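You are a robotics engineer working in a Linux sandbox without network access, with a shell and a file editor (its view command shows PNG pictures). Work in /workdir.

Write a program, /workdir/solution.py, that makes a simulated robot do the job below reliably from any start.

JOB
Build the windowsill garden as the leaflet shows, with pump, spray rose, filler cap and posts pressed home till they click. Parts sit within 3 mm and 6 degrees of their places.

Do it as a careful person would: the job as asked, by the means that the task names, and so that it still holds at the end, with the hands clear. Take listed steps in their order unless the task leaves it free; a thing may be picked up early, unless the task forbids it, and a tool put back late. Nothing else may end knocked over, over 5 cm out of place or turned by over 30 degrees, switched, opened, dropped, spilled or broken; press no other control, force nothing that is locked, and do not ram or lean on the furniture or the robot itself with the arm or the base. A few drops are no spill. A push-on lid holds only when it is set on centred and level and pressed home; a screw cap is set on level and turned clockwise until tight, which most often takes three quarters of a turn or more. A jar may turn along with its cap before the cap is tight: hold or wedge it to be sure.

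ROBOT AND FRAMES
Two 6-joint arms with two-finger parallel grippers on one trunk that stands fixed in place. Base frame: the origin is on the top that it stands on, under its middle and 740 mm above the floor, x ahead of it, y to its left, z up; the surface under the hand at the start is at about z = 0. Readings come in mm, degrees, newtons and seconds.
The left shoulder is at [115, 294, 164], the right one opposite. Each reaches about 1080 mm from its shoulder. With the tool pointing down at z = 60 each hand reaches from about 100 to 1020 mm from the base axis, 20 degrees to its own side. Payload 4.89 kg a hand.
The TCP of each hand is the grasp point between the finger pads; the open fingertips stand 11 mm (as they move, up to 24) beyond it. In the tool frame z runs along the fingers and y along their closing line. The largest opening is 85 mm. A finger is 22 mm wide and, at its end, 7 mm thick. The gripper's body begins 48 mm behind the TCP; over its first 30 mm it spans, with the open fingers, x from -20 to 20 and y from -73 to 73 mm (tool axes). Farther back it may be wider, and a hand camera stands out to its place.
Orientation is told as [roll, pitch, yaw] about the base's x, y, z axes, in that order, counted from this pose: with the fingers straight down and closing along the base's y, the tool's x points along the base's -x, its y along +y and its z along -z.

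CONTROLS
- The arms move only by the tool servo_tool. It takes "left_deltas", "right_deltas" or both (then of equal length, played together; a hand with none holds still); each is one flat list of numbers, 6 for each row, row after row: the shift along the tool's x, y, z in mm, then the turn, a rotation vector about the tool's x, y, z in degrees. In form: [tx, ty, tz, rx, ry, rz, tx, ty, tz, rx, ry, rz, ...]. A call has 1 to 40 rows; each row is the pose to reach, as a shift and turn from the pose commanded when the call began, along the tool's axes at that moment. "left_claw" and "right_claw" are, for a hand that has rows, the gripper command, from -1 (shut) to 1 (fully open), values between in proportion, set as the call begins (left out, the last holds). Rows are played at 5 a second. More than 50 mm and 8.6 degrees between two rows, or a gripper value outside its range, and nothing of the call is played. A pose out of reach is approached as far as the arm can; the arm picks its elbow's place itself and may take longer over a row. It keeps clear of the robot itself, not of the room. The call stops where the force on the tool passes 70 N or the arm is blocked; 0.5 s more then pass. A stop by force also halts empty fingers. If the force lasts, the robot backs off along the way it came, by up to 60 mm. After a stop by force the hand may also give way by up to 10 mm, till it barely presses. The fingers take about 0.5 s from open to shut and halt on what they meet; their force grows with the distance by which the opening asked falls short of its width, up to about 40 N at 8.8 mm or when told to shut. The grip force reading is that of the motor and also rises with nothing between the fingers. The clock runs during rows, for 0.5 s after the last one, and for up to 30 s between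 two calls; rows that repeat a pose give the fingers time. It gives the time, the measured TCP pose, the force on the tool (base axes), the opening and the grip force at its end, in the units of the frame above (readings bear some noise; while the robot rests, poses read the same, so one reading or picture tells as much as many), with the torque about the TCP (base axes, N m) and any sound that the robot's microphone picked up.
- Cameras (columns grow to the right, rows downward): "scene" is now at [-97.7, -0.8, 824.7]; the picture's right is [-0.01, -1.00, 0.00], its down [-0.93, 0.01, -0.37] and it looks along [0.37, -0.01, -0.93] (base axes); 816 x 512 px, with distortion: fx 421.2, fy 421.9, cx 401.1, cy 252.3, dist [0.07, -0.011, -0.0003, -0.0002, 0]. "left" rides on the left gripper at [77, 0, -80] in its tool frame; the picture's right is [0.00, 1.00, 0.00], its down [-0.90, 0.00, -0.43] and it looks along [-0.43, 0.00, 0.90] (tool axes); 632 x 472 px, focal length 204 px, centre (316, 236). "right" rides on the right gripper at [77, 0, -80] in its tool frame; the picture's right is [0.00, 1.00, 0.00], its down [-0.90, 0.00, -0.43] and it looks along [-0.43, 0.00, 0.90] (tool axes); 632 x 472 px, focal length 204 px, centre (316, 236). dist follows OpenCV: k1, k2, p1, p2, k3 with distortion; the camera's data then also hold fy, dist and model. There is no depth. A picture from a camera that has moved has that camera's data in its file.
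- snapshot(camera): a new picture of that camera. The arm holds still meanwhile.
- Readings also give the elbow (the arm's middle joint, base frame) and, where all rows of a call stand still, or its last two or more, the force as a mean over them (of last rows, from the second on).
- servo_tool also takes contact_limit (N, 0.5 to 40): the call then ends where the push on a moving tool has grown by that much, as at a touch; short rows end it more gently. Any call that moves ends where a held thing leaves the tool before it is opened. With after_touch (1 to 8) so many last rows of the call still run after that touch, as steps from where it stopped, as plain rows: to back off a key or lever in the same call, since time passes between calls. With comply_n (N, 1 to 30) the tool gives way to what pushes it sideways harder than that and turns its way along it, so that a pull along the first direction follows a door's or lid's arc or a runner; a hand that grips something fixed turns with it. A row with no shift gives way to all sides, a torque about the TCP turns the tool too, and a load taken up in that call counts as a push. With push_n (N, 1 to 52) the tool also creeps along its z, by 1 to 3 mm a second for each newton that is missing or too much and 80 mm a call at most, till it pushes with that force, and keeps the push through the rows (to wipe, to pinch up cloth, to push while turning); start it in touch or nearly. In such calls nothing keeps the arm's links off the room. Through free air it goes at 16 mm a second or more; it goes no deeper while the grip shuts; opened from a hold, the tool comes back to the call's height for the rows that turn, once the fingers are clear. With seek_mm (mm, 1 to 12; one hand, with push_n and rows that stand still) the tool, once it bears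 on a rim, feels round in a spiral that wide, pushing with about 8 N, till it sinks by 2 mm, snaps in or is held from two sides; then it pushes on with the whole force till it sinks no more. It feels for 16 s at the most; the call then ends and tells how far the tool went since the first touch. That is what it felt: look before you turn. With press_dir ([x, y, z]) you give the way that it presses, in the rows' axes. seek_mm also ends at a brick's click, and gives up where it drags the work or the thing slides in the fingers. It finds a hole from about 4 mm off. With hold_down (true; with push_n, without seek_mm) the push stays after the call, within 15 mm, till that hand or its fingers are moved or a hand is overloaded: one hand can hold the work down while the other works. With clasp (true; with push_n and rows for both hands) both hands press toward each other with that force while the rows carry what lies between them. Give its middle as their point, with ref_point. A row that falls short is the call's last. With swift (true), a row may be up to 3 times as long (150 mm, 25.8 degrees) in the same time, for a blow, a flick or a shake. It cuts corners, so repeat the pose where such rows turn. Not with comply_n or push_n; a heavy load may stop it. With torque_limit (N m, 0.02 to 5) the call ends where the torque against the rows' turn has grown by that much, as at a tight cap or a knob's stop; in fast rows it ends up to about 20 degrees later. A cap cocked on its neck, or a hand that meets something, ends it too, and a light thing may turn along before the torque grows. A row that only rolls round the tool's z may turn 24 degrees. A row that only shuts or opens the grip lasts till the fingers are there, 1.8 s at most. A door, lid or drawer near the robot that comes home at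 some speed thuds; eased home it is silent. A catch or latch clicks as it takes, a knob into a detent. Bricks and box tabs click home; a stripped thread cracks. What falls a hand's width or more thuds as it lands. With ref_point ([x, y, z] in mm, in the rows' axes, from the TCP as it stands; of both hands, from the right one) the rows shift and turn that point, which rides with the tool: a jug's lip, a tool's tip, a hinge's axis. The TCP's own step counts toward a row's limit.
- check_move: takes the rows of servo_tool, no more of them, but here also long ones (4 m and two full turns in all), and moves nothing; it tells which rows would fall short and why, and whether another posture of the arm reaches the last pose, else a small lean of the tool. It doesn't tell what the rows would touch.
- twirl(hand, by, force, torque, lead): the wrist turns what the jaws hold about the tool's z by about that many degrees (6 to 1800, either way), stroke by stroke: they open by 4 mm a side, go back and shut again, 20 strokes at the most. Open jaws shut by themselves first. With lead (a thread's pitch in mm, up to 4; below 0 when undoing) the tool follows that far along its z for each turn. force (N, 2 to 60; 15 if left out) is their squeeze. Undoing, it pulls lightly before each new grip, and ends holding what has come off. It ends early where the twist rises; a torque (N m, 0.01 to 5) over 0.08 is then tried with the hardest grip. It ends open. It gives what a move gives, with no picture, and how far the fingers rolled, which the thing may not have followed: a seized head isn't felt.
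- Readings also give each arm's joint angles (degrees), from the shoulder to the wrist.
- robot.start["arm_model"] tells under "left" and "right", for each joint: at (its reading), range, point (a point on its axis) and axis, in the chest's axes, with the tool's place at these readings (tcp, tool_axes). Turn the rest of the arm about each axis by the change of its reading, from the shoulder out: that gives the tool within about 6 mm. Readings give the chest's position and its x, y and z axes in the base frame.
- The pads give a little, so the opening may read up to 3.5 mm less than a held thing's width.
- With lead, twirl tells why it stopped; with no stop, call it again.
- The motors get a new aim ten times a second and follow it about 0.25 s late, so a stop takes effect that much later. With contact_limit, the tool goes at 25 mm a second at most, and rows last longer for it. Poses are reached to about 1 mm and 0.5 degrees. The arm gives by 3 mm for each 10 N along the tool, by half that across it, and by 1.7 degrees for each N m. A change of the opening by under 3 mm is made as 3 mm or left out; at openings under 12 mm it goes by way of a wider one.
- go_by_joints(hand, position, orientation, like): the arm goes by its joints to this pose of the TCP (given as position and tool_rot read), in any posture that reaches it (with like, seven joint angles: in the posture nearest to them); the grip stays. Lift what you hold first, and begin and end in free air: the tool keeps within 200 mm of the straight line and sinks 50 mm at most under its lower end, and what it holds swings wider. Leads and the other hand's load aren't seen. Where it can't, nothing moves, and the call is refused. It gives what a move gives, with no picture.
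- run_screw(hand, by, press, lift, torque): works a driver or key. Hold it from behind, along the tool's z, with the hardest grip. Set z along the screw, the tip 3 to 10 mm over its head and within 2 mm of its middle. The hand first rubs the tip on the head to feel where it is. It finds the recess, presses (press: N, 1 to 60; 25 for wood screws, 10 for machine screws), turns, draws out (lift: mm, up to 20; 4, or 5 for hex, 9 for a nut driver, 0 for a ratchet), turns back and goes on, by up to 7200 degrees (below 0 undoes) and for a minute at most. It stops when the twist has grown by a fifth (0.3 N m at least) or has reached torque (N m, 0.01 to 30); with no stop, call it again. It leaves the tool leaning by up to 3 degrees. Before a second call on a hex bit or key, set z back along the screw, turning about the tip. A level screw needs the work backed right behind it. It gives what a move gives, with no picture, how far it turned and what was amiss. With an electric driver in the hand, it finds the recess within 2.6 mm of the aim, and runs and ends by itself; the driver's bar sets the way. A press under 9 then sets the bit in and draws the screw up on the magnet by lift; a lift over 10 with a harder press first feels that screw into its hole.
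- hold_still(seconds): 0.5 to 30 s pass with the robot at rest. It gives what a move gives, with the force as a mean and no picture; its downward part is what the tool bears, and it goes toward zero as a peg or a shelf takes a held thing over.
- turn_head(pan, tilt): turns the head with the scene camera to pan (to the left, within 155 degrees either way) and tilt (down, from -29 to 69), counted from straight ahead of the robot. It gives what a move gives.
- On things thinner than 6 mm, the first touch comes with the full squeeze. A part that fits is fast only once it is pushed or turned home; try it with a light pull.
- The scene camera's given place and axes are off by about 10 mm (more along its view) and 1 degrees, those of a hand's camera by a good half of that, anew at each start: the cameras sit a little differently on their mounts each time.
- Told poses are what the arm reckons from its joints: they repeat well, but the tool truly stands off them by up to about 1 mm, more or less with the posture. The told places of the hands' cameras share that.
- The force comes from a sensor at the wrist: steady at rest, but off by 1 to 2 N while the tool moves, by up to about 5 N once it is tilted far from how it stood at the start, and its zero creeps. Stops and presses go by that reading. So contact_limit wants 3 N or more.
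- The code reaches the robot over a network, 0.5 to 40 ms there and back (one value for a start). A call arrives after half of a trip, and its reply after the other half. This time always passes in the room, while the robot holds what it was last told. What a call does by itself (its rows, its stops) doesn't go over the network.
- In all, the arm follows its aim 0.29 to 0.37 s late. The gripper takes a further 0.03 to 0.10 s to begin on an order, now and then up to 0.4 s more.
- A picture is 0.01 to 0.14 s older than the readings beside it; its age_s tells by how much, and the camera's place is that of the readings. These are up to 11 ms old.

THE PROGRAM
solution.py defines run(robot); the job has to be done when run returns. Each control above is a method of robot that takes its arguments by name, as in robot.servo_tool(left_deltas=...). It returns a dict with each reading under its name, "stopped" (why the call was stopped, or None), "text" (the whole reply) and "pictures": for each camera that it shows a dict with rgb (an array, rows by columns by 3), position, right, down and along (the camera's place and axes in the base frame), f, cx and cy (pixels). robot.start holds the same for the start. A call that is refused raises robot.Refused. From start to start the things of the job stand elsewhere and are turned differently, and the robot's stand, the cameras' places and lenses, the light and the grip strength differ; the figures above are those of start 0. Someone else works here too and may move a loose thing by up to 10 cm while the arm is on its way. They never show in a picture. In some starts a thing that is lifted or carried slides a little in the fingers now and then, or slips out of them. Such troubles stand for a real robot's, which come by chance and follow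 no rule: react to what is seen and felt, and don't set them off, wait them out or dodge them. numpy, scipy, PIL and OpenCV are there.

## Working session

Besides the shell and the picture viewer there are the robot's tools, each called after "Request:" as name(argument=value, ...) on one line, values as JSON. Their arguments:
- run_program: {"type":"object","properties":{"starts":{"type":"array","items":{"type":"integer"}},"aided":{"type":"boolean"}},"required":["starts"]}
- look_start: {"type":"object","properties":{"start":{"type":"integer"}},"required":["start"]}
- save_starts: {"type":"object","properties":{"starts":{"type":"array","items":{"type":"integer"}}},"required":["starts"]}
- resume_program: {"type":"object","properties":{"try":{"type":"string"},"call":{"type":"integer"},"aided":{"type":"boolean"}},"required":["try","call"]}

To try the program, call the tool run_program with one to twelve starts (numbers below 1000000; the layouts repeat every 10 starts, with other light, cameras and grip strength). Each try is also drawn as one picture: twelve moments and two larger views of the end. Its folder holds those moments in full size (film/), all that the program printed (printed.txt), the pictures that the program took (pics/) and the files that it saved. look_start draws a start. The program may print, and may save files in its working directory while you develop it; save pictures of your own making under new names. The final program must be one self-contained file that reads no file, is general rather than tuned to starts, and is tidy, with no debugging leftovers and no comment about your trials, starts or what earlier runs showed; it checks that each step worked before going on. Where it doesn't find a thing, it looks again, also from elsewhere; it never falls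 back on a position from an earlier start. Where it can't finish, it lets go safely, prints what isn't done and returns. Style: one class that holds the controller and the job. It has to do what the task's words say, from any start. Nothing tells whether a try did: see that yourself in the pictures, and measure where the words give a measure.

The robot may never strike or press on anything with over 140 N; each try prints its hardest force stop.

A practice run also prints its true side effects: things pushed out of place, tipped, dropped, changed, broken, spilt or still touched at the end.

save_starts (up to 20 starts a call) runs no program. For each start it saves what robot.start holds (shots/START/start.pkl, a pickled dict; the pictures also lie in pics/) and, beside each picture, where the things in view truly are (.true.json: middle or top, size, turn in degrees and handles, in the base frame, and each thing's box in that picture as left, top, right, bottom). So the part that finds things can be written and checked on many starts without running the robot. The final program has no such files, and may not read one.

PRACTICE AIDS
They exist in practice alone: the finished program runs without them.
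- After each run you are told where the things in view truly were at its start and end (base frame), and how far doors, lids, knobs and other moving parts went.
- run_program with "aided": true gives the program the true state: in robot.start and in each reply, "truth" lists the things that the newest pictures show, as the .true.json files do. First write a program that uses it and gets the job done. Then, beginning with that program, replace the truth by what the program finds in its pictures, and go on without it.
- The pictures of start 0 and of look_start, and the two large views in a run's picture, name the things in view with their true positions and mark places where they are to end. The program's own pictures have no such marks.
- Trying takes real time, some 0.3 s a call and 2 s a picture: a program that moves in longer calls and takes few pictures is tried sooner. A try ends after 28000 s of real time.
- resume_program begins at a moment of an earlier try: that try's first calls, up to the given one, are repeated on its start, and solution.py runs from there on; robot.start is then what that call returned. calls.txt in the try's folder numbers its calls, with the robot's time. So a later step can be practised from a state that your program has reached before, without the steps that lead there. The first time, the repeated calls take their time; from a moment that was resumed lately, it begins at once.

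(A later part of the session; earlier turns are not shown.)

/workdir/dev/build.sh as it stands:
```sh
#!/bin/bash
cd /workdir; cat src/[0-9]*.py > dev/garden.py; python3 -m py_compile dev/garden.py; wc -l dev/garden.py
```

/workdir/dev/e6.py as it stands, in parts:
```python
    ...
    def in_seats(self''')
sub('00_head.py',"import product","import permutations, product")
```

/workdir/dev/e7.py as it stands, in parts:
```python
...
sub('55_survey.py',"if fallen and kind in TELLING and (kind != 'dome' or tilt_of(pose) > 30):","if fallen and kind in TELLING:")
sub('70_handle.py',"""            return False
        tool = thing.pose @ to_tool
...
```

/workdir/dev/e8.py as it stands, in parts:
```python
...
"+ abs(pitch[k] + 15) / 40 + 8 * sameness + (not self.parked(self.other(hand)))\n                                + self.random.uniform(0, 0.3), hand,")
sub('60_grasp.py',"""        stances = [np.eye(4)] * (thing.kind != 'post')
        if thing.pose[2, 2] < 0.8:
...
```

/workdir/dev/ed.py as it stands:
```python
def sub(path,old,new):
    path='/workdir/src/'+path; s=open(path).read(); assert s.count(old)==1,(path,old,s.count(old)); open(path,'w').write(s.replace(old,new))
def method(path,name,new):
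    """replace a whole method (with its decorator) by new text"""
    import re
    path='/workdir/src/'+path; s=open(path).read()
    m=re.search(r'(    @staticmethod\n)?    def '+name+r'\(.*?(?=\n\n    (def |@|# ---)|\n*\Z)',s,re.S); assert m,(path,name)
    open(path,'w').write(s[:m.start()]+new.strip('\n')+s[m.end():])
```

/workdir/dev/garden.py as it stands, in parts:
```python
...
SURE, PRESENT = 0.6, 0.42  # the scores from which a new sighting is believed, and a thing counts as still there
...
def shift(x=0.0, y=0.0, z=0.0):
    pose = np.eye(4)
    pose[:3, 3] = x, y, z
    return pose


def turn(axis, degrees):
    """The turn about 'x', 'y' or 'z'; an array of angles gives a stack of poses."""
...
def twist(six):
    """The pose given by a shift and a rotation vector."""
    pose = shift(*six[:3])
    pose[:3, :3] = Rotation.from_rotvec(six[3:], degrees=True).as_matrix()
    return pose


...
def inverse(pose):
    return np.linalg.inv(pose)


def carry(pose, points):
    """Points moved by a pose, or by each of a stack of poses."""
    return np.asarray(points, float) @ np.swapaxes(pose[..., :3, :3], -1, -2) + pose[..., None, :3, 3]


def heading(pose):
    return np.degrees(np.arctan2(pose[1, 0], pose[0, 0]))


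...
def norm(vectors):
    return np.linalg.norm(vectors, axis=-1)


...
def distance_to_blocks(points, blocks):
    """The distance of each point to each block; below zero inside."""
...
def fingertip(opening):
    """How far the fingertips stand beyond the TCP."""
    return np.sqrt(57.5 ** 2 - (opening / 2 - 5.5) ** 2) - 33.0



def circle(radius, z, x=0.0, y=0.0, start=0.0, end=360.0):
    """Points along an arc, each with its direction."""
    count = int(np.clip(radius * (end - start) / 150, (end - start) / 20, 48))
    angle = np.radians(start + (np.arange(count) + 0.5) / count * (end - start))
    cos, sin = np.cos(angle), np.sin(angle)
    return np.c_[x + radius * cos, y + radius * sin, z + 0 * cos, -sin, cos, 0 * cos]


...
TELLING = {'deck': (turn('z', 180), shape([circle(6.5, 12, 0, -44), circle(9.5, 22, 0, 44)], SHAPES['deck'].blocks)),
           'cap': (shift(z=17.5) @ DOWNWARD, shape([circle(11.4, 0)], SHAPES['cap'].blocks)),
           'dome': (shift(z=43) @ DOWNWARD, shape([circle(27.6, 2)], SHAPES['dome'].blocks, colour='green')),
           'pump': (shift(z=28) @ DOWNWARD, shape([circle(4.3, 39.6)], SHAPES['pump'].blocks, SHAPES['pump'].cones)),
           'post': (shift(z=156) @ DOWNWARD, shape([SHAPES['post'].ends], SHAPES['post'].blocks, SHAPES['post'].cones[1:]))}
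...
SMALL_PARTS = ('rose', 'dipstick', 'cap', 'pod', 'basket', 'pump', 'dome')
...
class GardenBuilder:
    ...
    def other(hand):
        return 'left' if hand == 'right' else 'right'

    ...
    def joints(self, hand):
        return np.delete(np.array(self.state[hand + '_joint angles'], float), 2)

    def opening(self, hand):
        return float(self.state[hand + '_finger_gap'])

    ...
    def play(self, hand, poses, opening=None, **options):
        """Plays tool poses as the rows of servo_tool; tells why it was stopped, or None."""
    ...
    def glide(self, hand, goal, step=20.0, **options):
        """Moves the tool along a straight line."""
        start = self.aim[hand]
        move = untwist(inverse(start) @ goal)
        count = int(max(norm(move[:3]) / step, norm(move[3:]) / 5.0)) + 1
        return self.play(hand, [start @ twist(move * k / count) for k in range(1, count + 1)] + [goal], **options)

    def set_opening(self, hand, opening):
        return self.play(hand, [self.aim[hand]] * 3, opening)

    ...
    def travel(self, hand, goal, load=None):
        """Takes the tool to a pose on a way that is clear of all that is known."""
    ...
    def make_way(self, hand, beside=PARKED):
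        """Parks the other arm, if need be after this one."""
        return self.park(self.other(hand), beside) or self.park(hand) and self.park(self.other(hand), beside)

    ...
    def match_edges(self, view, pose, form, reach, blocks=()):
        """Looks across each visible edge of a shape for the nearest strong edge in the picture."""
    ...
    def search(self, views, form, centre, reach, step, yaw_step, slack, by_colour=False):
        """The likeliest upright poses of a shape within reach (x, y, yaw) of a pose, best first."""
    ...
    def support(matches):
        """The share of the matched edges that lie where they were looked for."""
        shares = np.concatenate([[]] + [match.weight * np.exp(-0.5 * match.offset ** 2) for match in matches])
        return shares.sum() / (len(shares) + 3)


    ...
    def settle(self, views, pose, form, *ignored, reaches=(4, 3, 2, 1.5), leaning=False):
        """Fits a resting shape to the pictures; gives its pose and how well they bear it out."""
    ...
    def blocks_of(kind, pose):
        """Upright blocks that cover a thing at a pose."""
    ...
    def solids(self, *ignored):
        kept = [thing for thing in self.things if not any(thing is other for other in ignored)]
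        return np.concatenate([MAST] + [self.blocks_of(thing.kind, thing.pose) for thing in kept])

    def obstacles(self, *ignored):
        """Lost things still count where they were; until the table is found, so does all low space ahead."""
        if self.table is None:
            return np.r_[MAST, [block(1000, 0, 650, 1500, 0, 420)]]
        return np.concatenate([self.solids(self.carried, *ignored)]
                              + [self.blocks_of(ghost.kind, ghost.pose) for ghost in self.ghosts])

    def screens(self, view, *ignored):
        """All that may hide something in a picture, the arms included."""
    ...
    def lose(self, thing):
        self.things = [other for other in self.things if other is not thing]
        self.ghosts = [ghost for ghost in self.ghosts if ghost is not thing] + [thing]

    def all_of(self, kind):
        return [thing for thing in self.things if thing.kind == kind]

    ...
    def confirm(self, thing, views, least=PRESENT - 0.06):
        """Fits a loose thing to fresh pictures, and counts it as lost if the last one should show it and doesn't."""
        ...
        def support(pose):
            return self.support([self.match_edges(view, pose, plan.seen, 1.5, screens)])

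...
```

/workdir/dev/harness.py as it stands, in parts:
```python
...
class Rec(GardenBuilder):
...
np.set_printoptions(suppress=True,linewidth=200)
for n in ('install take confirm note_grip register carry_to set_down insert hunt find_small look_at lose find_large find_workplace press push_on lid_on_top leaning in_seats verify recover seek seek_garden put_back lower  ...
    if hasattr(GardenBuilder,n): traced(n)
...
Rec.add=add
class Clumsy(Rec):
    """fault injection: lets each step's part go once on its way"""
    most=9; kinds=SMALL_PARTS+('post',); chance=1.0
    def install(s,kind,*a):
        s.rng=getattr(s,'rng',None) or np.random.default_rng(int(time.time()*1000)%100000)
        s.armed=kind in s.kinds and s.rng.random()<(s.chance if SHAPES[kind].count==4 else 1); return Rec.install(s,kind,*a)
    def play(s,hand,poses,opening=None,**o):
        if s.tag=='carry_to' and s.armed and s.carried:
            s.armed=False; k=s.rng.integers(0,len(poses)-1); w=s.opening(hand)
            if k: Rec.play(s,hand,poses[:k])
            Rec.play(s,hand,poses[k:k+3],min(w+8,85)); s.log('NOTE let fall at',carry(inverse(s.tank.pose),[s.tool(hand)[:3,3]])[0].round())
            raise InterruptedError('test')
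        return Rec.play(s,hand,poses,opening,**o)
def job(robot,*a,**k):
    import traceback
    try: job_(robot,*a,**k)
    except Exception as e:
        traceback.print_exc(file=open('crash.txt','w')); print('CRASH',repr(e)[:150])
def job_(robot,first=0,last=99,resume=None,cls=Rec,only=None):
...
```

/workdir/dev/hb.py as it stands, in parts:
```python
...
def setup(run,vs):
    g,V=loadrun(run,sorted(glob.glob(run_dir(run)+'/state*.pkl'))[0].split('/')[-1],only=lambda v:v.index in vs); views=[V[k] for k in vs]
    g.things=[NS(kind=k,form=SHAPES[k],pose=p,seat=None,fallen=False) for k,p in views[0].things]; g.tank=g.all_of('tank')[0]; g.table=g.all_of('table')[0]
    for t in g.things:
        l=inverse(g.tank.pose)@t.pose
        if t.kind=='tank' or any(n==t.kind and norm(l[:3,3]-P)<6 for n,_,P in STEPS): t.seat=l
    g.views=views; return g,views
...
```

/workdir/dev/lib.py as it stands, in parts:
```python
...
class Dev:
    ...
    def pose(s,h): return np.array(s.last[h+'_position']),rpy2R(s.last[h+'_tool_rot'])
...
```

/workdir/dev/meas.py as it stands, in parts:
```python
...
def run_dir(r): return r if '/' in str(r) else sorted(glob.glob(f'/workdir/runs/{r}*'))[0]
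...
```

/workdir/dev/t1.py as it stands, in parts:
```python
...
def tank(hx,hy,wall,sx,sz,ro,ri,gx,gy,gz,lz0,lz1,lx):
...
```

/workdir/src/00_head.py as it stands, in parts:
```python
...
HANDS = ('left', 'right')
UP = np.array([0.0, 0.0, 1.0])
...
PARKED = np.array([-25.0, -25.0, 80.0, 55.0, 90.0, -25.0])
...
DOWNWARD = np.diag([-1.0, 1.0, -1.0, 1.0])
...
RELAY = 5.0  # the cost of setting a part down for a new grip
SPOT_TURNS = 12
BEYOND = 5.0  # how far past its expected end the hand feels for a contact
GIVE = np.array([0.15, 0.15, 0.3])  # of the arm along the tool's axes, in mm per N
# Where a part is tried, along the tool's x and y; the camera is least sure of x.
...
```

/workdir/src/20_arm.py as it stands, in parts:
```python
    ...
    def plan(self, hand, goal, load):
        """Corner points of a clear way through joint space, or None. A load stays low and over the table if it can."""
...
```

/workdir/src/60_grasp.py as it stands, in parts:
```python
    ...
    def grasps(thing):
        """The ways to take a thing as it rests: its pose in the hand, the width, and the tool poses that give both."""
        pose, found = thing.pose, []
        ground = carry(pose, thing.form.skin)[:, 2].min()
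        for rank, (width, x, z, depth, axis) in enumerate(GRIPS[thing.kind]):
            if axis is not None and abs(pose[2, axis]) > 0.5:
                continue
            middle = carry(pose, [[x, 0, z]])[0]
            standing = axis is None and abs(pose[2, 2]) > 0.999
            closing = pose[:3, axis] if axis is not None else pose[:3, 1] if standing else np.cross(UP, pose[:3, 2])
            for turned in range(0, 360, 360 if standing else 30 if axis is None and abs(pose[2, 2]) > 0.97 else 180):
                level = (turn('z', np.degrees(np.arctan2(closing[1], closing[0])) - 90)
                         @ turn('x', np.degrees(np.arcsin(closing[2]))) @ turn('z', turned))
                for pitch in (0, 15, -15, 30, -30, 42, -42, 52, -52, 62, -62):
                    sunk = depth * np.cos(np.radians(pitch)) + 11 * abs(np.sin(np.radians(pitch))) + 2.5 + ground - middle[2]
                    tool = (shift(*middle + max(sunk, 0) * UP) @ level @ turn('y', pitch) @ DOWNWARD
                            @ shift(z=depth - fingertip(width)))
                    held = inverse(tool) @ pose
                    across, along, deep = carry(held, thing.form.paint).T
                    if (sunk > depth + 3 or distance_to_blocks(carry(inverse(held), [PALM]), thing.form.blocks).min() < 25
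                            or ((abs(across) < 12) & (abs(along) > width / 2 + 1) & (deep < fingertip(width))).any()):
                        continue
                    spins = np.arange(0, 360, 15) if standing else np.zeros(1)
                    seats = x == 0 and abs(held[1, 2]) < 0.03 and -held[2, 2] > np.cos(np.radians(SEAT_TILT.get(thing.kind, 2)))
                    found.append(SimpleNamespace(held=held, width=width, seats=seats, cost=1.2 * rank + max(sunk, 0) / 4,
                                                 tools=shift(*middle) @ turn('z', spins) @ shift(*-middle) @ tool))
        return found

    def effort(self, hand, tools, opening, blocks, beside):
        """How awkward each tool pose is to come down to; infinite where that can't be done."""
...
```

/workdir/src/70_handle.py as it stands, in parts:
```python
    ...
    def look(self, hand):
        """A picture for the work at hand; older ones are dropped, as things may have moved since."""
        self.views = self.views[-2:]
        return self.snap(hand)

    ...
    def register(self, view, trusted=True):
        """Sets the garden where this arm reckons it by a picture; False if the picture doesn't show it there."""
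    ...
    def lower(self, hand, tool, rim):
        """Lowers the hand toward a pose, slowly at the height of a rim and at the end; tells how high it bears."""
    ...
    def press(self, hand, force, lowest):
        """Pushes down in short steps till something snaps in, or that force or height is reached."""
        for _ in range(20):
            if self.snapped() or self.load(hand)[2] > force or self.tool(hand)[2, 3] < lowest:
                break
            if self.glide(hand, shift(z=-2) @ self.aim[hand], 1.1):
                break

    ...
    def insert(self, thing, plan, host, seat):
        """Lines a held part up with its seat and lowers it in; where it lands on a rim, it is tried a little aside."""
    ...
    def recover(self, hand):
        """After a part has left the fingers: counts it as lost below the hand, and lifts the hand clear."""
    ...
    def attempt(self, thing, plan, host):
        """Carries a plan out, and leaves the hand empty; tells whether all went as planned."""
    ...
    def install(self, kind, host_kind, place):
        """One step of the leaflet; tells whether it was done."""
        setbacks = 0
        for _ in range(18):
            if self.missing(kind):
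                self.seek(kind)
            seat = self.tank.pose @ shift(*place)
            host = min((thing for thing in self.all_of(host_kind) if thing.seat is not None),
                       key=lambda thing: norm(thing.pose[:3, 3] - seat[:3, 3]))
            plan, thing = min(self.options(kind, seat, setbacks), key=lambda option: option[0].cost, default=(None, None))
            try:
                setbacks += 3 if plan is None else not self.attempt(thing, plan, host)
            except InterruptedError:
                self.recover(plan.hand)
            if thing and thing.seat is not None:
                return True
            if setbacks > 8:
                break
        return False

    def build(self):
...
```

```bash
cd /workdir; dev/build.sh; cd dev; cat t10.py; echo -----; cat t26.py; echo -----; cat hb.py; echo ----; cat t57.py; cat ed.py
```

```text
1939 dev/garden.py
from meas import *
import harness,time
def world(s):
    d=pickle.load(open(f'world{s}.pkl','rb')); g=GardenBuilder(NS(start=d['state'])); harness.restore(g,d); return g
if __name__=='__main__':
  for s in map(int,sys.argv[1:]):
    g=world(s); out=[]; t0=time.time()
    for kind,host,P in STEPS:
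        seat=g.tank.pose@shift(*P)
        for k in range(4):
            L=sorted([t for t in g.all_of(kind) if t.seat is None],key=lambda t:norm(t.pose[:2,3]-[60,0])); c=None
            for t in L:
                c=g.choose(t,seat,0)
                if c: break
                out.append(f'NONE-{kind}{t.pose[:2,3].round()}')
            if not c: L[0].pose=seat; L[0].seat=seat; break
            tl=np.degrees(np.arccos(-c.tool[2,2]))
            out.append(f"{kind[:3]}{'' if c.seated else '>'}{c.hand[0].upper()}{c.cost:.0f}"+(f't{tl:.0f}' if tl>1 else '')+('' if c.beside[0]==PARKED[0] else f'p{c.beside[0]:.0f}'))
            t.pose=c.end
            if c.seated: t.seat=seat; break
    print(s,*out,f'{time.time()-t0:.0f}s',flush=True)
-----
from t10 import *
def setq(g,h,q): g.state=dict(g.state); g.state[h+'_joint angles']=list(np.insert(q,2,0))
for s in map(int,sys.argv[1:]):
    g=world(s); out=[]; T0=time.time()
    def go(h,q,op,load,tag):
        t=time.time(); g.state[h+"_finger_gap"]=op; w=g.plan(h,q,load); t=time.time()-t
        if w is None or t>1.5 or len(w)>4: out.append(f"{tag}:{'FAIL' if w is None else len(w)}/{t:.0f}s")
        if w is not None and load is not None:
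            P=np.concatenate([g.links(h,g.between(a,b))[-1] for a,b in zip(w,w[1:])]); z=carry(P,load[:,:3])[...,2].min(1).max()
            rim=(np.array([625,476])-np.abs(carry(inverse(g.table.pose),P[:,:3,3])[:,:2])).min()
            if z>220 or rim<10: out.append(f'{tag}:z{z:.0f},rim{rim:.0f}')
        setq(g,h,q)
    for h in HANDS: setq(g,h,PARKED)
    for kind,host,P in STEPS:
        seat=g.tank.pose@shift(*P)
        for k in range(4):
            c,t=min(g.options(kind,seat,0),key=lambda o:o[0].cost); h=c.hand
            if np.abs(g.joints(g.other(h))-c.beside).max()>1:
                if g.clearance(g.other(h),c.beside,g.obstacles(),beside=g.joints(h))[0]<0: go(h,PARKED,60,None,'selfpark')
                go(g.other(h),c.beside,60,None,kind+'-park')
            go(h,g.postures(h,shift(z=HOVER)@c.tool)[0],60,None,kind+'-to')
            g.carried=t; g.travel=lambda h,goal,load:go(h,g.postures(h,goal)[0],c.width,load,kind+'-carry'); g.carry_to(t,c); g.carried=None
            t.pose=c.end; setq(g,h,g.postures(h,shift(z=80)@c.end@inverse(c.held))[0])
            if c.seated: t.seat=seat; break
    print(s,*out,f'{time.time()-T0:.0f}s',flush=True)
-----
"""hunt bench: groups of views of each seek"""
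from meas import *
import re,time
def hunts(run):
    L=open(run_dir(run)+'/log.txt').read().split('\n'); out=[]; vs=[]; fall=None
    for l in L:
        m=re.search(r'look_at .*-> v(\d+)',l)
        if m: vs.append(int(m.group(1)))
        m=re.search(r' lose <(\w+) \[([^]]*)\]',l)
        if m: fall=np.array(m.group(2).split(),float)
        if ' take <' in l or 'STEP' in l or 'seek_garden' in l: vs=[]
        m=re.search(r' seek (\w+) ->',l)
        if m: out.append((m.group(1),vs,fall)); vs=[]
    return out
def setup(run,vs):
    g,V=loadrun(run,sorted(glob.glob(run_dir(run)+'/state*.pkl'))[0].split('/')[-1],only=lambda v:v.index in vs); views=[V[k] for k in vs]
    g.things=[NS(kind=k,form=SHAPES[k],pose=p,seat=None,fallen=False) for k,p in views[0].things]; g.tank=g.all_of('tank')[0]; g.table=g.all_of('table')[0]
    for t in g.things:
        l=inverse(g.tank.pose)@t.pose
        if t.kind=='tank' or any(n==t.kind and norm(l[:3,3]-P)<6 for n,_,P in STEPS): t.seat=l
    g.views=views; return g,views
def true_of(g,views,kind):
    f=SHAPES[kind]
    T=[(np.array(t['centre']),t['tilt']) for v in views for t in v.truth or [] if t['name'].split()[-1]==kind and all(norm((t['centre']-carry(d.pose,[f.middle])[0])[:2])>12 for d in g.all_of(kind))]
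    return T[-1] if T else (None,None)
RUNS='021_start42 021_start43 021_start45 021_start47 024_start60 024_start62 024_start64 024_start68'.split()
if __name__=='__main__':
  for run in RUNS:
    last=None
    for kind,vs,fall in hunts(run):
        if kind not in sys.argv[1:] or len(vs)<3: continue
        g,views=setup(run,vs[:6]); c,tilt=true_of(g,views,kind)
        if c is None or last is not None and norm(c-last)<3: continue
        last=c; f=SHAPES[kind]; views=views[:4]; P=g.landing_places(); t0=time.time()
        r=np.max([g.hints(views,f,s,P) for s in f.stances],0); near=norm((P-c)[:,:2])<15; rt=r[near].max(initial=-1); rank=0; rr=r.copy()
        while rr.max()>rt and rank<30: rr[norm(P-P[rr.argmax()])<30]=-2; rank+=1
        S=g.sightings(views,kind,P,f.stances[:2 if kind=='dome' else None]); ok=lambda q:norm((carry(q,[f.middle])[0]-c)[:2])<15
        print(run[-2:],kind,f'v{vs[0]}+{len(vs)}',c,f't{tilt} d{norm((c-fall)[:2]):.0f} shows{sum(g.shows(v,g.on_top(c)) for v in views)} hint {rt:.2f}/{r.max():.2f} rank{rank}',
          'true',*[f'{s:.2f}t{tilt_of(q):.0f}' for s,k,q in S if ok(q) and k==kind][:2],'false',*[f'{s:.2f}' for s,k,q in S if not ok(q) and k==kind],flush=True)
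----
"""monte carlo: parts that have rolled against something; is there a plan?"""
from t10 import *
rng=np.random.default_rng(int(sys.argv[1])); res={}
t00=time.time()
while time.time()-t00<500:
      s=rng.integers(10); kind=rng.choice('rose cap dipstick basket pod dome post pump'.split(),p=np.array([5,4,4,18,22,17,5,10])/85); f=SHAPES[kind]; si=rng.choice([0,1,1,1,2]) if kind not in('post','pod','dipstick') else 1
      g=world(s)
      for k,host,P in STEPS:
        if k==kind and (f.count==1 or rng.random()<0.4 or sum(t.seat is None for t in g.all_of(k))==1): break
        t=[t for t in g.all_of(k) if t.seat is None][0]; t.pose=g.tank.pose@shift(*P); t.seat=shift(*P)
      seat=g.tank.pose@shift(*P); t=[t for t in g.all_of(kind) if t.seat is None][0]
      a=rng.random(); p=t.pose[:3,3]*(1-a)+seat[:3,3]*a; B=np.r_[g.solids(t),[drum(70,0,100,60,y) for y in(-420,420)]]; d=turn('z',rng.uniform(0,360))[:3,0]; yaw=rng.uniform(0,360)
      l=carry(inverse(g.tank.pose),[p])[0]; z=(73 if g.base() is not g.tank else 5) if (abs(l[:2])<[135,65]).all() else 0
      poses=[shift(*(p*[1,1,0]+d*w+z*UP))@turn('z',yaw)@f.stances[si] for w in range(0,int(rng.exponential(110 if z==0 else 20))+2,2)]
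      gap=np.array([distance_to_blocks(carry(q,np.r_[f.paint,f.skin]),B).min() for q in poses])
      if gap[0]<-0.5: continue
      n=np.append(gap<-0.5,True).argmax(); t.pose=poses[n-1]; touch=n<len(poses); t.fallen=True
      if z==73 and (abs(carry(inverse(g.tank.pose),[t.pose[:3,3]])[0,:2])>[140,70]).any(): continue
      for o in g.all_of(kind):
          if o is not t and o.seat is None and rng.random()<2: g.things=[x for x in g.things if x is not o]
      O=g.options(kind,seat,0); r='none' if not O else 'self' if any(th is t for _,th in O) else 'other'
      near=min((distance_to_blocks(carry(t.pose,f.skin),b).min(),n) for n,b in [('mast',MAST)]+[(o.kind,g.blocks_of(o.kind,o.pose)) for o in g.things if o is not t and not (z and o.kind in('deck',))])
      print(r,kind,si,'z',z,'touch',touch,near[1],round(near[0],1),s,t.pose[:2,3].round(),flush=True)
def sub(path,old,new):
    path='/workdir/src/'+path; s=open(path).read(); assert s.count(old)==1,(path,old,s.count(old)); open(path,'w').write(s.replace(old,new))
def method(path,name,new):
    """replace a whole method (with its decorator) by new text"""
    import re
    path='/workdir/src/'+path; s=open(path).read()
    m=re.search(r'(    @staticmethod\n)?    def '+name+r'\(.*?(?=\n\n    (def |@|# ---)|\n*\Z)',s,re.S); assert m,(path,name)
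    open(path,'w').write(s[:m.start()]+new.strip('\n')+s[m.end():])
```

```bash
cd /workdir/dev; export OMP_NUM_THREADS=1; (timeout 560 python3 t26.py 0 1 2 3 4 > o1 2>&1 &) ; timeout 560 python3 t26.py 5 6 7 8 9 > o2 2>&1; sleep 20; cat o1 o2
```

```text
0 post-carry:5/0s bar-carry:z232,rim172 20s
1 41s
2 bar-carry:7/1s 19s
3 bar-carry:z257,rim205 35s
4 dome-to:4/5s dome-carry:5/1s 30s
5 post-carry:5/0s bar-carry:z228,rim151 23s
6 dome-carry:5/0s bar-carry:6/0s 23s
7 39s
8 dome-carry:5/0s bar-carry:z226,rim130 29s
9 51s
```

```bash
cd /workdir/dev; export OMP_NUM_THREADS=1; cat meas.py | head -70; cat brief.py; cat f.sh; ls ../runs | tail -30; df -h /workdir | tail -1
```

```text
import sys; sys.path.insert(0,'/workdir/dev')
import garden as G, numpy as np, pickle, cv2
from garden import *
NS=SimpleNamespace
def views_from_log(path,start):
    st=pickle.load(open(f'/workdir/shots/{start}/start.pkl','rb')); g=GardenBuilder(NS(start=st)); V=[]
    for l in pickle.load(open(path,'rb')):
        h=l['hand']; g.state=dict(st); g.state[h+'_position']=l['pos']; g.state[h+'_tool_rot']=l['rot']; g.state[h+'_joint angles']=l['q']
        V.append(g.make_view(h,l['pic']))
    return g,V
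def draw(g,view,items,scale=3,pad=15,size=None,match=True):
    """crop around the items [(pose,form)] with the outline drawn"""
    ms=[g.match_edges(view,p,f,1.5) for p,f in items]; uv=np.concatenate([g.project(view,carry(p,m.edges[:,:3])) for (p,f),m in zip(items,ms)])
    if len(uv)==0: uv=np.array([[316.,236]])
    lo=np.maximum(uv.min(0)-pad,0).astype(int); hi=np.minimum(uv.max(0)+pad,[632,472]).astype(int)
    if size: scale=min(size[0]/(hi-lo)[0],size[1]/(hi-lo)[1])
    im=cv2.resize(view.rgb[lo[1]:hi[1],lo[0]:hi[0],::-1],None,fx=scale,fy=scale,interpolation=cv2.INTER_CUBIC); im=((im/255.)**0.75*255).astype(np.uint8)
    w=np.concatenate([m.weight*np.exp(-0.5*m.offset**2) for m in ms])
    for a,b in zip(uv,w): cv2.circle(im,tuple((((a-lo+0.5)*scale-0.5)*8).astype(int)),10,(255,0,0) if b>0.5 else (0,0,255),-1,cv2.LINE_AA,3)
    im=im[::-1,::-1]
    if size:
        o=np.zeros((size[1],size[0],3),np.uint8); o[:im.shape[0],:im.shape[1]]=im[:size[1],:size[0]]; im=o
    return np.ascontiguousarray(im)
def sheet(ims,cols,path='/workdir/dev/m1.png'):
    ims=list(ims)
    while len(ims)%cols: ims.append(ims[0]*0)
    cv2.imwrite(path,np.vstack([np.hstack(ims[r:r+cols]) for r in range(0,len(ims),cols)]))
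def joint(g,items,hands=(),reaches=(6,4,3,2,1.5,1.5),verbose=True):
    """items: dict(views, pose, make(dims)->form, dims, dsig, spread). Frees camera mounts of hands. dims are linearised numerically."""
    for reach in reaches:
        M=[]
        for it in items:
            d=np.array(it['dims'],float); f=it['make'](*d)
            for v in it['views']:
                m=g.match_edges(v,it['pose'],f,reach)
                if len(m.points)==0: continue
                eye=carry(inverse(it['pose']),[g.camera(v)[:3,3]])[0]
                def allpts(ff):
                    ff=NS(**vars(ff)); ff.blocks=np.array([drum(1,-900,-899)]); return g.outline(ff,eye)[:,:3]
                A=allpts(f); idx=norm(m.points[:,None]-A[None]).argmin(1); D=[]
                for k in range(len(d)):
                    for eps in (1e-3,-1e-3):
                        e=d.copy(); e[k]+=eps; B=allpts(it['make'](*e))
                        if len(B)==len(A): break
                    D.append((B-A)[idx]/eps if len(B)==len(A) else 0*m.points)
                M.append((it,m,m.points.copy(),np.array(D).reshape(len(d),len(idx),3)))
        def unpack(x):
            k=0; mo={h:g.mount[h] for h in HANDS}; out={}
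            for h in hands: mo[h]=g.mount[h]@twist(x[k:k+6]*[10,10,10,1,1,1]); k+=6
            for it in items:
                fr=shift(*it['pose'][:3,3]); n=len(it['dims'])
                out[id(it)]=(fr@twist(x[k:k+6]*it['spread'])@inverse(fr)@it['pose'],x[k+6:k+6+n]*it['dsig']); k+=6+n
            return mo,out
        def res(x):
            mo,out=unpack(x); r=[x]
            for it,m,P,D in M:
                pose,dd=out[id(it)]; m.points=P+np.tensordot(dd,D,1); r.append(g.misfit(m,pose,m.view.told@mo[m.view.hand],0.3*reach))
            return np.concatenate(r)
        x=least_squares(res,np.zeros(6*len(hands)+sum(6+len(it['dims']) for it in items)),max_nfev=15).x
        mo,out=unpack(x); g.mount=mo
        for it in items: it['pose'],dd=out[id(it)]; it['dims']=np.array(it['dims'])+dd
    if verbose:
        for h in hands: print(h,untwist(g.mount[h]).round(2))
        for it in items: print(it['name'],it['pose'][:3,3].round(1),round(heading(it['pose']),2),np.round(it['dims'],2))
def load(path):
    d=pickle.load(open(path,'rb')); st=dict(d['state']); st['pictures']={}
    g=GardenBuilder(NS(start=st)); g.saved=d
    return g,d['views']
def truth(V):
    T={}
import re,sys,glob
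for r in sys.argv[1:]:
    p=r if '/' in r else sorted(glob.glob(f'/workdir/runs/{r}*'))[0]; out=[]; print('==',p.split('/')[-1])
    cur='survey'; F=sup=lastw=''
    for l in open(p+'/log.txt'):
        m=re.match(r'\[(\d+) t(\d+)\] +(\S+) ?(.*)',l)
        if not m: continue
        n,t,w,rest=m.groups(); res=rest.split('-> ')[-1].strip()
        if w=='play' and ' F [' in rest: F=round(float(rest.split(' F [')[1].split(']')[0].split()[2]))
        if w=='fit' and rest.split()[0] in cur.split(':')[0] and 'sup' in rest: sup=(sup if lastw=='fit' and sup else '') or rest.split('sup ')[1].strip()[1:]
        lastw=w
        if w=='STEP': print(cur); cur=f'[{n} t{t}] '+' '.join(rest.split()[:2])+':'
        elif w=='take': cur+=' take'+re.search(r'\[(left|right) c([\d.]+) (\w)',rest).expand(r'(\1 \2\3)').replace('left','L').replace('right','R')+('' if res=='True' else '='+res)
        elif w=='lower': cur+=' '+res[:4]
        elif w=='catches': cur+=' X'*(res=='True')
        elif w=='press': cur+=' press'+rest.split()[1]+f'({F})'
        elif w=='lid_on_top': cur+=' lid='+res[0]
        elif w=='leaning': cur+='~'
        elif w=='verify': cur+=f' ver{sup}'+'=F'*(res!='True')
        elif w=='play' and 'snap' in rest: cur+=' SNAP'
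        elif w=='play' and re.search('thud|crack|reach|blocked|left the|force on the tool passed',rest): cur+=' !'+re.search('thud|crack|reach|blocked|left the|passed',rest).group()
        elif w in('lose','recover','hunt','seek','seek_garden','put_back','find_large','find_workplace','mend','slide'): cur+=f' {w}'+(re.search(r'\w+',rest).group().join('()') if w in('lose','hunt','find_large') else '')+('' if res=='None' else '='+res[:1])
        elif w=='look_at': cur+='.' if res!='None' else '?'
        elif w in('insert','carry_to','preview') and res!='True': cur+=f' {w}={res}'
        elif w=='TRUTH': c=[float(x) for x in re.findall(r'-?[\d.]+',rest.split('[',1)[1])]; cur+=f' | {c[0]:.0f},{c[1]:.0f} z{c[3]:.0f}'+(f' tilt{c[5]}' if c[5] else '')
        elif w=='NOTE': cur+=' <'+rest.strip()+'>'
    print(cur)
f () 
{ 
    awk -v a=$2 -v b=$3 '{n=substr($1,2)+0} n>=a&&n<=b' $1/log.txt | sed -E 's/\[(left|right) c[0-9.]+ (seat|relay) w[0-9.]+ (held[^]]*\]) end[^]]*\]\]/\3/; s/ +/ /g; s/-?0\. /0 /g' | cut -c1-${4:-190}
}
015_start22
015_start24
015_start26
016_start0
017_start21
017_start24
017_start26
017_start28
018_start28
019_start28
020_start31
020_start34
020_start38
020_start39
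021_start42
021_start43
021_start45
021_start47
022_start50
023_start51
023_start52
023_start55
023_start56
023_start57
023_start59
024_start60
024_start62
024_start63
024_start64
024_start68
/dev/vda        252G  3.6G   78G   5% /
```

```bash
cd /workdir/dev; export OMP_NUM_THREADS=1; (timeout 560 python3 hb.py basket pod dome > o1 2>&1 &) ; timeout 560 python3 hb.py dipstick pump rose cap > o2 2>&1; sleep 5; cat o1 o2
```

```text
42 basket v154+3 [275. 376.  21.] t77 d77 shows3 hint 1.48/1.48 rank0 true 0.80t75 false
42 basket v167+3 [341. 313.  21.] t77 d16 shows3 hint 1.48/1.48 rank0 true 0.75t75 0.75t75 false 0.39 0.47
42 pod v184+3 [529. 314.  15.] t87 d131 shows3 hint 0.98/0.98 rank0 true 0.85t86 0.87t86 false
42 pod v197+3 [310. 415.  16.] t87 d116 shows3 hint 0.96/0.96 rank0 true 0.77t86 false
42 dome v232+3 [319. 153.  95.] t0 d55 shows3 hint 0.40/0.40 rank0 true 0.90t0 false 0.50 0.41
42 dome v247+5 [ 502. -173.   22.] t180 d293 shows2 hint 0.39/0.39 rank0 true 0.79t0 false 0.41 0.36
42 dome v261+16 [-121. -148.   22.] t0 d2 shows3 hint 0.33/0.33 rank0 true 0.54t0 false 0.39 0.40 0.35
42 dome v280+16 [443. 424.  28.] t90 d98 shows0 hint 0.00/0.41 rank30 true false 0.89 0.45 0.41 0.54 0.51 0.36 0.35 0.61 0.50 0.50 0.47 0.50
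42 dome v302+16 [-121. -148.   22.] t0 d766 shows0 hint 0.00/0.25 rank30 true false 0.37 0.61 0.38 0.44 0.36 0.61
42 dome v321+16 [423. 340.  28.] t90 d75 shows1 hint 0.21/0.23 rank2 true 0.76t90 false 0.67 0.47
42 dome v341+16 [-121. -148.   22.] t0 d791 shows1 hint 0.40/0.40 rank0 true 0.88t0 false 0.40 0.39 0.39 0.54 0.46 0.55 0.56
43 basket v102+4 [768. -94.  21.] t77 d142 shows3 hint 1.48/1.48 rank0 true 0.75t75 0.75t75 false 0.45
43 basket v116+3 [825.  35.  23.] t180 d68 shows3 hint 1.47/1.47 rank0 true 0.70t180 false
43 pod v140+3 [ 767. -228.   15.] t87 d140 shows3 hint 0.98/0.98 rank1 true 0.83t86 0.83t86 false
43 pod v157+4 [735. 122.  15.] t87 d144 shows3 hint 0.99/0.99 rank0 true 0.82t86 0.84t86 false 0.40 0.41 0.41
45 basket v224+3 [443. 148.  62.] t0 d1 shows3 hint 1.48/1.48 rank0 true 0.47t180 false 0.40
47 basket v115+3 [778. 107.  21.] t77 d20 shows3 hint 1.48/1.48 rank0 true 0.82t75 0.82t75 false
47 basket v121+3 [585. 240.  23.] t180 d181 shows3 hint 1.48/1.48 rank0 true 0.78t180 0.78t180 false 0.41 0.40 0.51
47 basket v145+3 [894.  47.  21.] t77 d166 shows3 hint 1.48/1.48 rank0 true 0.79t75 false
47 pod v176+3 [745. -95.  15.] t87 d96 shows2 hint 0.98/0.98 rank0 true 0.72t86 0.54t86 false 0.40
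42 pump v28+3 [305. 462.  16.] t90 d101 shows3 hint 1.48/1.48 rank0 true 0.81t90 false
42 pump v34+3 [301. 444.  17.] t135 d25 shows3 hint 1.48/1.48 rank0 true 0.55t90 0.55t90 false 0.57
42 pump v40+3 [339. 478.  20.] t0 d46 shows3 hint 1.48/1.48 rank0 true 0.84t0 0.84t0 false
42 rose v78+3 [473. 335.  13.] t180 d120 shows3 hint 0.98/0.98 rank0 true 0.79t180 false
42 dipstick v127+3 [259. 105. 108.] t0 d29 shows3 hint 0.98/0.98 rank0 true 0.84t0 false 0.55 0.39 0.45 0.36
43 pump v27+3 [494.  74.  16.] t90 d75 shows3 hint 1.48/1.48 rank0 true 0.79t90 false 0.53 0.46 0.60 0.51 0.43
43 dipstick v78+3 [ 498. -101.   82.] t85 d44 shows3 hint 0.11/0.98 rank30 true false 0.76 0.50 0.41 0.58 0.37
45 pump v29+3 [470. 698.  16.] t90 d6 shows3 hint 1.48/1.48 rank0 true 0.82t90 0.82t90 false 0.41 0.47 0.60
45 dipstick v211+3 [ 195. -198.   35.] t0 d58 shows3 hint 0.98/0.98 rank0 true 0.85t0 false 0.42 0.39 0.48
47 pump v28+3 [723. 119.  16.] t90 d52 shows3 hint 1.48/1.48 rank0 true 0.81t90 0.81t90 false
47 pump v38+3 [721. 115.  20.] t0 d9 shows3 hint 1.48/1.48 rank0 true 0.85t0 0.85t0 false
47 rose v50+3 [672. -97.  18.] t75 d119 shows3 hint 0.98/0.98 rank0 true 0.76t74 false
47 cap v64+6 [ 556. -140.   84.] t0 d3 shows2 hint -1.00/0.74 rank30 true false 0.79
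47 dipstick v79+3 [ 182. -184.    9.] t85 d9 shows3 hint 0.29/0.95 rank13 true false 0.69 0.39 0.49 0.38 0.36
47 dipstick v89+4 [933.  88.   9.] t85 d161 shows3 hint 0.33/0.99 rank16 true false 0.78 0.48 0.38 0.54
64 cap v41+16 [ 557. -208.    9.] t0 d176 shows1 hint 0.93/0.93 rank0 true 0.74t0 false 0.49 0.45
```

```bash
cd /workdir/dev; export OMP_NUM_THREADS=1; sed -n 70,120p meas.py; cat > t58.py <<'E'
"""pump orient at hover"""
from hb import *
for run in '020_start31 020_start34 020_start38 020_start39 021_start42 021_start43 021_start45 021_start47 023_start51 023_start52 023_start55 023_start56 023_start57 023_start59'.split():
    L=open(run_dir(run)+'/log.txt').read().split('\n'); out=[]
    for l in L:
        m=re.search(r'confirm <(pump|post) \[([^]]*)\]> \(v(\d+)\) ->',l)
        if not m: continue
        g,views=setup(run,[int(m.group(3))]); v=views[0]
        if v.tag!='take': continue
        p=np.array(m.group(2).split(),float); t=min(g.all_of(m.group(1)),key=lambda t:norm(t.pose[:3,3]-p)); t.seat=None
        if not g.confirm(t,[v]) or abs(t.pose[2,2])>0.5: continue
        flip,marks=TELLING[t.kind]
        def ev(pose):
            ms=[g.match_edges(v,pose,marks,1.5,g.screens(v,t))]; return (g.support(ms)-PRESENT)*len(ms[0].edges),len(ms[0].edges)
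        turned=g.settle([v],t.pose@flip,t.form,t)[0]
        out.append(f"{t.kind} v{v.index} own {ev(t.pose)[0]:.1f}/{ev(t.pose)[1]} flip {ev(turned)[0]:.1f}/{ev(turned)[1]};")
    print(run,*out,flush=True)
E
timeout 500 python3 t58.py
```

```text
    T={}
    for v in V:
        for t in (v.truth or []): T[(t['name'],round(t['centre'][0]/8),round(t['centre'][1]/8))]=t
    return list(T.values())
def ortho(g,V,frame,xr,yr,step,z=0,best=True):
    X,Y=np.meshgrid(np.arange(*xr,step),np.arange(*yr,step)[::-1]); P=carry(frame,np.c_[X.ravel(),Y.ravel(),np.full(X.size,z)]).reshape(X.shape+(3,))
    acc=np.zeros(X.shape+(3,)); W=np.zeros(X.shape)
    for v in V:
        px=g.project(v,P); ok=g.uncovered(v,px); d=P-g.camera(v)[:3,3]; w=ok*(300/norm(d))**8
        acc+=g.sample(v.rgb,px)*w[...,None]; W+=w
    return ((acc/np.maximum(W,1e-12)[...,None]/255)**0.8*255).astype(np.uint8)[:,:,::-1].copy()
import glob
def run_dir(r): return r if '/' in str(r) else sorted(glob.glob(f'/workdir/runs/{r}*'))[0]
def loadrun(r,state='state.pkl',only=None):
    import harness
    r=run_dir(r); V=[]; f=open(r+'/views.seq','rb'); P=sorted([p for p in glob.glob(r+'/pics/*.png') if '/000_' not in p],key=lambda p:int(p.split('/')[-1].split('_')[0]))
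    while True:
        try: d=pickle.load(f)
        except EOFError: break
        v=NS(**d)
        if only is None or only(v): v.rgb=cv2.imread(P[len(V)])[:,:,::-1].copy()
        V.append(v)
    d=pickle.load(open(r+'/'+state,'rb')); g=GardenBuilder(NS(start=d['state'])); harness.restore(g,d)
    return g,V
020_start31 pump v24 own 4.5/24 flip -5.2/13; pump v28 own 4.8/24 flip 0.7/5;
020_start34 pump v25 own 6.9/19 flip -2.9/19;
020_start38 pump v26 own 4.8/24 flip -4.5/13; pump v30 own 5.6/24 flip -0.3/9;
020_start39 pump v26 own 4.8/13 flip -3.8/24; pump v30 own 4.8/24 flip 0.5/5; pump v38 own -1.9/24 flip 2.4/9; pump v68 own 3.7/24 flip 0.7/5;
021_start42 pump v25 own 7.5/24 flip -5.7/15; pump v31 own 7.6/24 flip -4.7/15;
021_start43 pump v24 own 3.3/24 flip -6.1/15; pump v30 own 5.9/24 flip -0.2/5;
021_start45 pump v26 own 4.1/13 flip -4.5/24; pump v32 own 4.5/24 flip -4.6/15;
021_start47 pump v25 own 4.5/13 flip -5.4/24; pump v31 own 4.5/13 flip -3.7/24; pump v35 own 8.9/24 flip -5.8/15;
023_start51 pump v23 own 5.5/24 flip -5.1/13; pump v27 own 6.8/24 flip 0.5/5;
023_start52 pump v23 own -4.3/24 flip 5.8/19; pump v27 own -5.4/24 flip -0.0/0; pump v40 own -0.4/24 flip -0.0/0;
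023_start55 pump v26 own 3.9/13 flip -4.4/24; pump v31 own 3.9/13 flip -2.2/24; pump v35 own 3.6/24 flip 0.1/5;
023_start56 pump v25 own 7.0/20 flip -5.7/18; pump v29 own 10.0/24 flip -3.3/15;
023_start57 pump v25 own 4.4/13 flip -5.2/24; pump v29 own 6.5/19 flip -5.8/19;
023_start59 pump v26 own 3.8/11 flip -2.6/24; pump v31 own 6.4/24 flip -3.4/15; pump v35 own 6.4/24 flip -5.1/15;
```

```bash
cd /workdir/dev; cp -r ../src /tmp/src_v25; cat > e9.py <<'E'
from ed import *
sub('60_grasp.py',"""                    spins = np.arange(0, 360, 15) if standing else np.zeros(1)
""","")
sub('60_grasp.py',"""            for turned in range(0, 360, 360 if standing""","""            spins = np.arange(0, 360, 15) if standing else np.arange(-30, 31, 15) if axis is None else np.zeros(1)
            for turned in range(0, 360, 360 if standing""")
sub('60_grasp.py',"""tools=shift(*middle) @ turn('z', spins) @ shift(*-middle) @ tool))""","""tools=pose @ turn('z', spins) @ inverse(held)))""")
method('70_handle.py','push_on','''
    def push_on(self, hand, thing, force, drawn=np.zeros(3)):
        """Pushes on a part's top with the fingers shut, and may draw it along; tells how high above that top they bear."""
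        rims = carry(thing.pose, thing.form.edges[:, :3])
        top = shift(*rims[rims[:, 2] > rims[:, 2].max() - 1, :2].mean(0), self.blocks_of(thing.kind, thing.pose)[:, 7].max())
        tools = top @ turn('z', heading(self.aim[hand]) + np.arange(0, 360, 15)) @ DOWNWARD @ shift(z=-fingertip(0))
        costs = sum(self.effort(hand, poses, 0, self.obstacles(thing), self.joints(self.other(hand)))
                    for poses in (tools, shift(*drawn) @ tools)) / 2
        tool = tools[(costs + norm(tools[:, :3, 0] - self.aim[hand][:3, 0])).argmin()]
        self.set_opening(hand, 0)
        if np.isinf(costs.min()) or not self.travel(hand, shift(z=70) @ tool):
            return np.inf
        before, view = thing.pose, self.look(hand)
        if not (self.confirm(thing, [view]) if thing.seat is None else self.register(view)):
            return np.inf
        tool = thing.pose @ inverse(before) @ tool
        height = self.lower(hand, tool, 5)
        if height < 9:
            self.press(hand, force, tool[2, 3] - BEYOND)
            if drawn.any():
                tool = shift(*drawn) @ tool
                self.play(hand, [shift(*drawn * k / 4 + max(2 * k - 4, 0) * UP) @ self.aim[hand] for k in range(1, 5)])
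        self.glide(hand, shift(z=max(height, 0) + 10) @ tool, 5)
        self.glide(hand, shift(z=70) @ tool)
        return height

    def drag(self, thing):
        """Draws or rolls a part that the fingers can't get round away from what stands beside it."""
        middle, blocks = carry(thing.pose, [thing.form.middle])[0], self.solids(thing)
        ways = circle(DRAG, 0)[:, :3]
        gaps = distance_to_blocks(middle + np.multiply.outer([0.3, 1, 2], ways), blocks[blocks[:, 7] > middle[2]]).min(2)
        for hand in HANDS[::1 if middle[1] > 0 else -1]:
            if self.make_way(hand) and self.push_on(hand, thing, 0, ways[gaps.clip(1, 80).prod(0).argmax()]) < np.inf:
                break
        self.lose(thing)
''')
sub('00_head.py',"""SPOT_TURNS = 12
""","""SPOT_TURNS = 12
DRAG = 40.0  # how far the fingertips draw a part out of a corner
""")
sub('70_handle.py',"""            try:
                setbacks += 3 if plan is None else not self.attempt(thing, plan, host)
            except InterruptedError:
                self.recover(plan.hand)
            if thing and thing.seat is not None:
                return True
            if setbacks > 8:
                break
""","""            if plan is None:
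                setbacks += 2
                for thing in [thing for thing in self.all_of(kind) if thing.seat is None][:1]:
                    self.drag(thing)
            else:
                try:
                    setbacks += not self.attempt(thing, plan, host)
                except InterruptedError:
                    self.recover(plan.hand)
                if thing.seat is not None:
                    return True
            if setbacks > 9:
                break
""")
E
python3 e9.py; ./build.sh; export OMP_NUM_THREADS=1
python3 - <<'E'
s=open('/workdir/dev/t57.py').read()
s=s.replace("      near=min(","""      if r=='none':
          log=[]; g.make_way=lambda *a:True; g.set_opening=lambda *a:None; g.travel=lambda *a:log.append(1); g.lose=lambda t:None; g.state=dict(g.state)
          for h in HANDS: g.state[h+'_joint angles']=list(np.insert(PARKED,2,0))
          g.drag(t); r='drag' if log else r
      near=min(""")
open('/workdir/dev/t57.py','w').write(s)
E
(timeout 570 python3 t57.py 1 > o1 2>&1 &) ; timeout 570 python3 t57.py 2 > o2 2>&1; sleep 5; cat o1 o2 | cut -d' ' -f1 | sort | uniq -c; grep -hE '^(none|drag)' o1 o2
```

```text
1960 dev/garden.py
      6 drag
      5 none
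      5 other
    176 self
none dipstick 1 z 0 touch True tank 0.0 4 [229. 116.]
none rose 1 z 0 touch False tank 0.5 6 [348. 224.]
drag pod 1 z 0 touch True tank -0.3 4 [459. 206.]
drag pump 0 z 5 touch True tank -0.4 7 [546. -53.]
none pod 1 z 0 touch True tank 0.9 5 [479. 218.]
drag pump 1 z 0 touch True rose 0.0 1 [ 700. -200.]
drag basket 1 z 0 touch True tank 0.7 9 [733. -21.]
none pump 1 z 0 touch True leaflet 0.3 9 [ 821. -133.]
none dome 2 z 0 touch True tank -0.3 9 [ 406. -144.]
drag pump 1 z 0 touch False tank 4.0 9 [ 734. -104.]
drag post 1 z 0 touch False holder 7.5 2 [ 202. -117.]
```

```bash
cd /workdir/dev; cat > e10.py <<'E'
from ed import *
sub('70_handle.py',"""        tools = top @ turn('z', heading(self.aim[hand]) + np.arange(0, 360, 15)) @ DOWNWARD @ shift(z=-fingertip(0))
""","""        tools = turn('z', heading(self.aim[hand]) + np.arange(0, 360, 15)) @ DOWNWARD @ shift(z=-fingertip(0))
        tools = top @ np.r_[tools, twist(np.r_[drawn / 10, np.cross(UP, drawn) / 5]) @ tools]
""")
E
python3 e10.py; ./build.sh
python3 - <<'E'
s=open('/workdir/dev/harness.py').read()
a=s.index('class Clumsy'); b=s.index('def job(')
s=s[:a]+'''class Clumsy(Rec):
    """fault injection: lets each step's part go once on its way"""
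    most=9; kinds=SMALL_PARTS+('post',); chance=1.0; drags=0.0; early=0.45
    def install(s,kind,*a):
        s.rng=getattr(s,'rng',None) or np.random.default_rng(int(time.time()*1000)%100000)
        s.armed=kind in s.kinds and s.rng.random()<s.chance; s.soon=s.rng.random()<s.early; s.dragme=s.rng.random()<s.drags; return Rec.install(s,kind,*a)
    def options(s,kind,seat,setbacks):
        F=[t for t in s.all_of(kind) if t.fallen and t.seat is None]
        if F and s.dragme: s.dragme=False; s.things=[t for t in s.things if t is F[0]]+[t for t in s.things if t is not F[0]]; return []
        O=Rec.options(s,kind,seat,setbacks); return [o for o in O if o[1].fallen] or O
    def play(s,hand,poses,opening=None,**o):
        if s.carried and s.armed and (s.tag=='carry_to' or s.tag=='take' and s.soon and len(poses)>5):
            s.armed=False; k=s.rng.integers(0,len(poses)-1); w=s.opening(hand)
            if k: Rec.play(s,hand,poses[:k])
            Rec.play(s,hand,poses[k:k+3],min(w+8,85)); s.log('NOTE let fall at',carry(inverse(s.tank.pose),[s.tool(hand)[:3,3]])[0].round())
            raise InterruptedError('test')
        return Rec.play(s,hand,poses,opening,**o)
'''+s[b:]
s=s.replace("preview catches find_seat'","preview catches find_seat drag'")
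open('/workdir/dev/harness.py','w').write(s)
s=open('/workdir/dev/brief.py').read().replace("'mend','slide'","'drag'"); open('/workdir/dev/brief.py','w').write(s)
E
cat > /workdir/solution.py <<'E'
import sys; sys.path.insert(0,'/workdir/dev')
from harness import *
Clumsy.chance=0.8; Clumsy.drags=0.4; Clumsy.kinds=('basket','pod','dome','post','cap')
def run(robot): job(robot,cls=Clumsy,only=(2,3,5,9,13,17))
E
```

```text
1961 dev/garden.py
```

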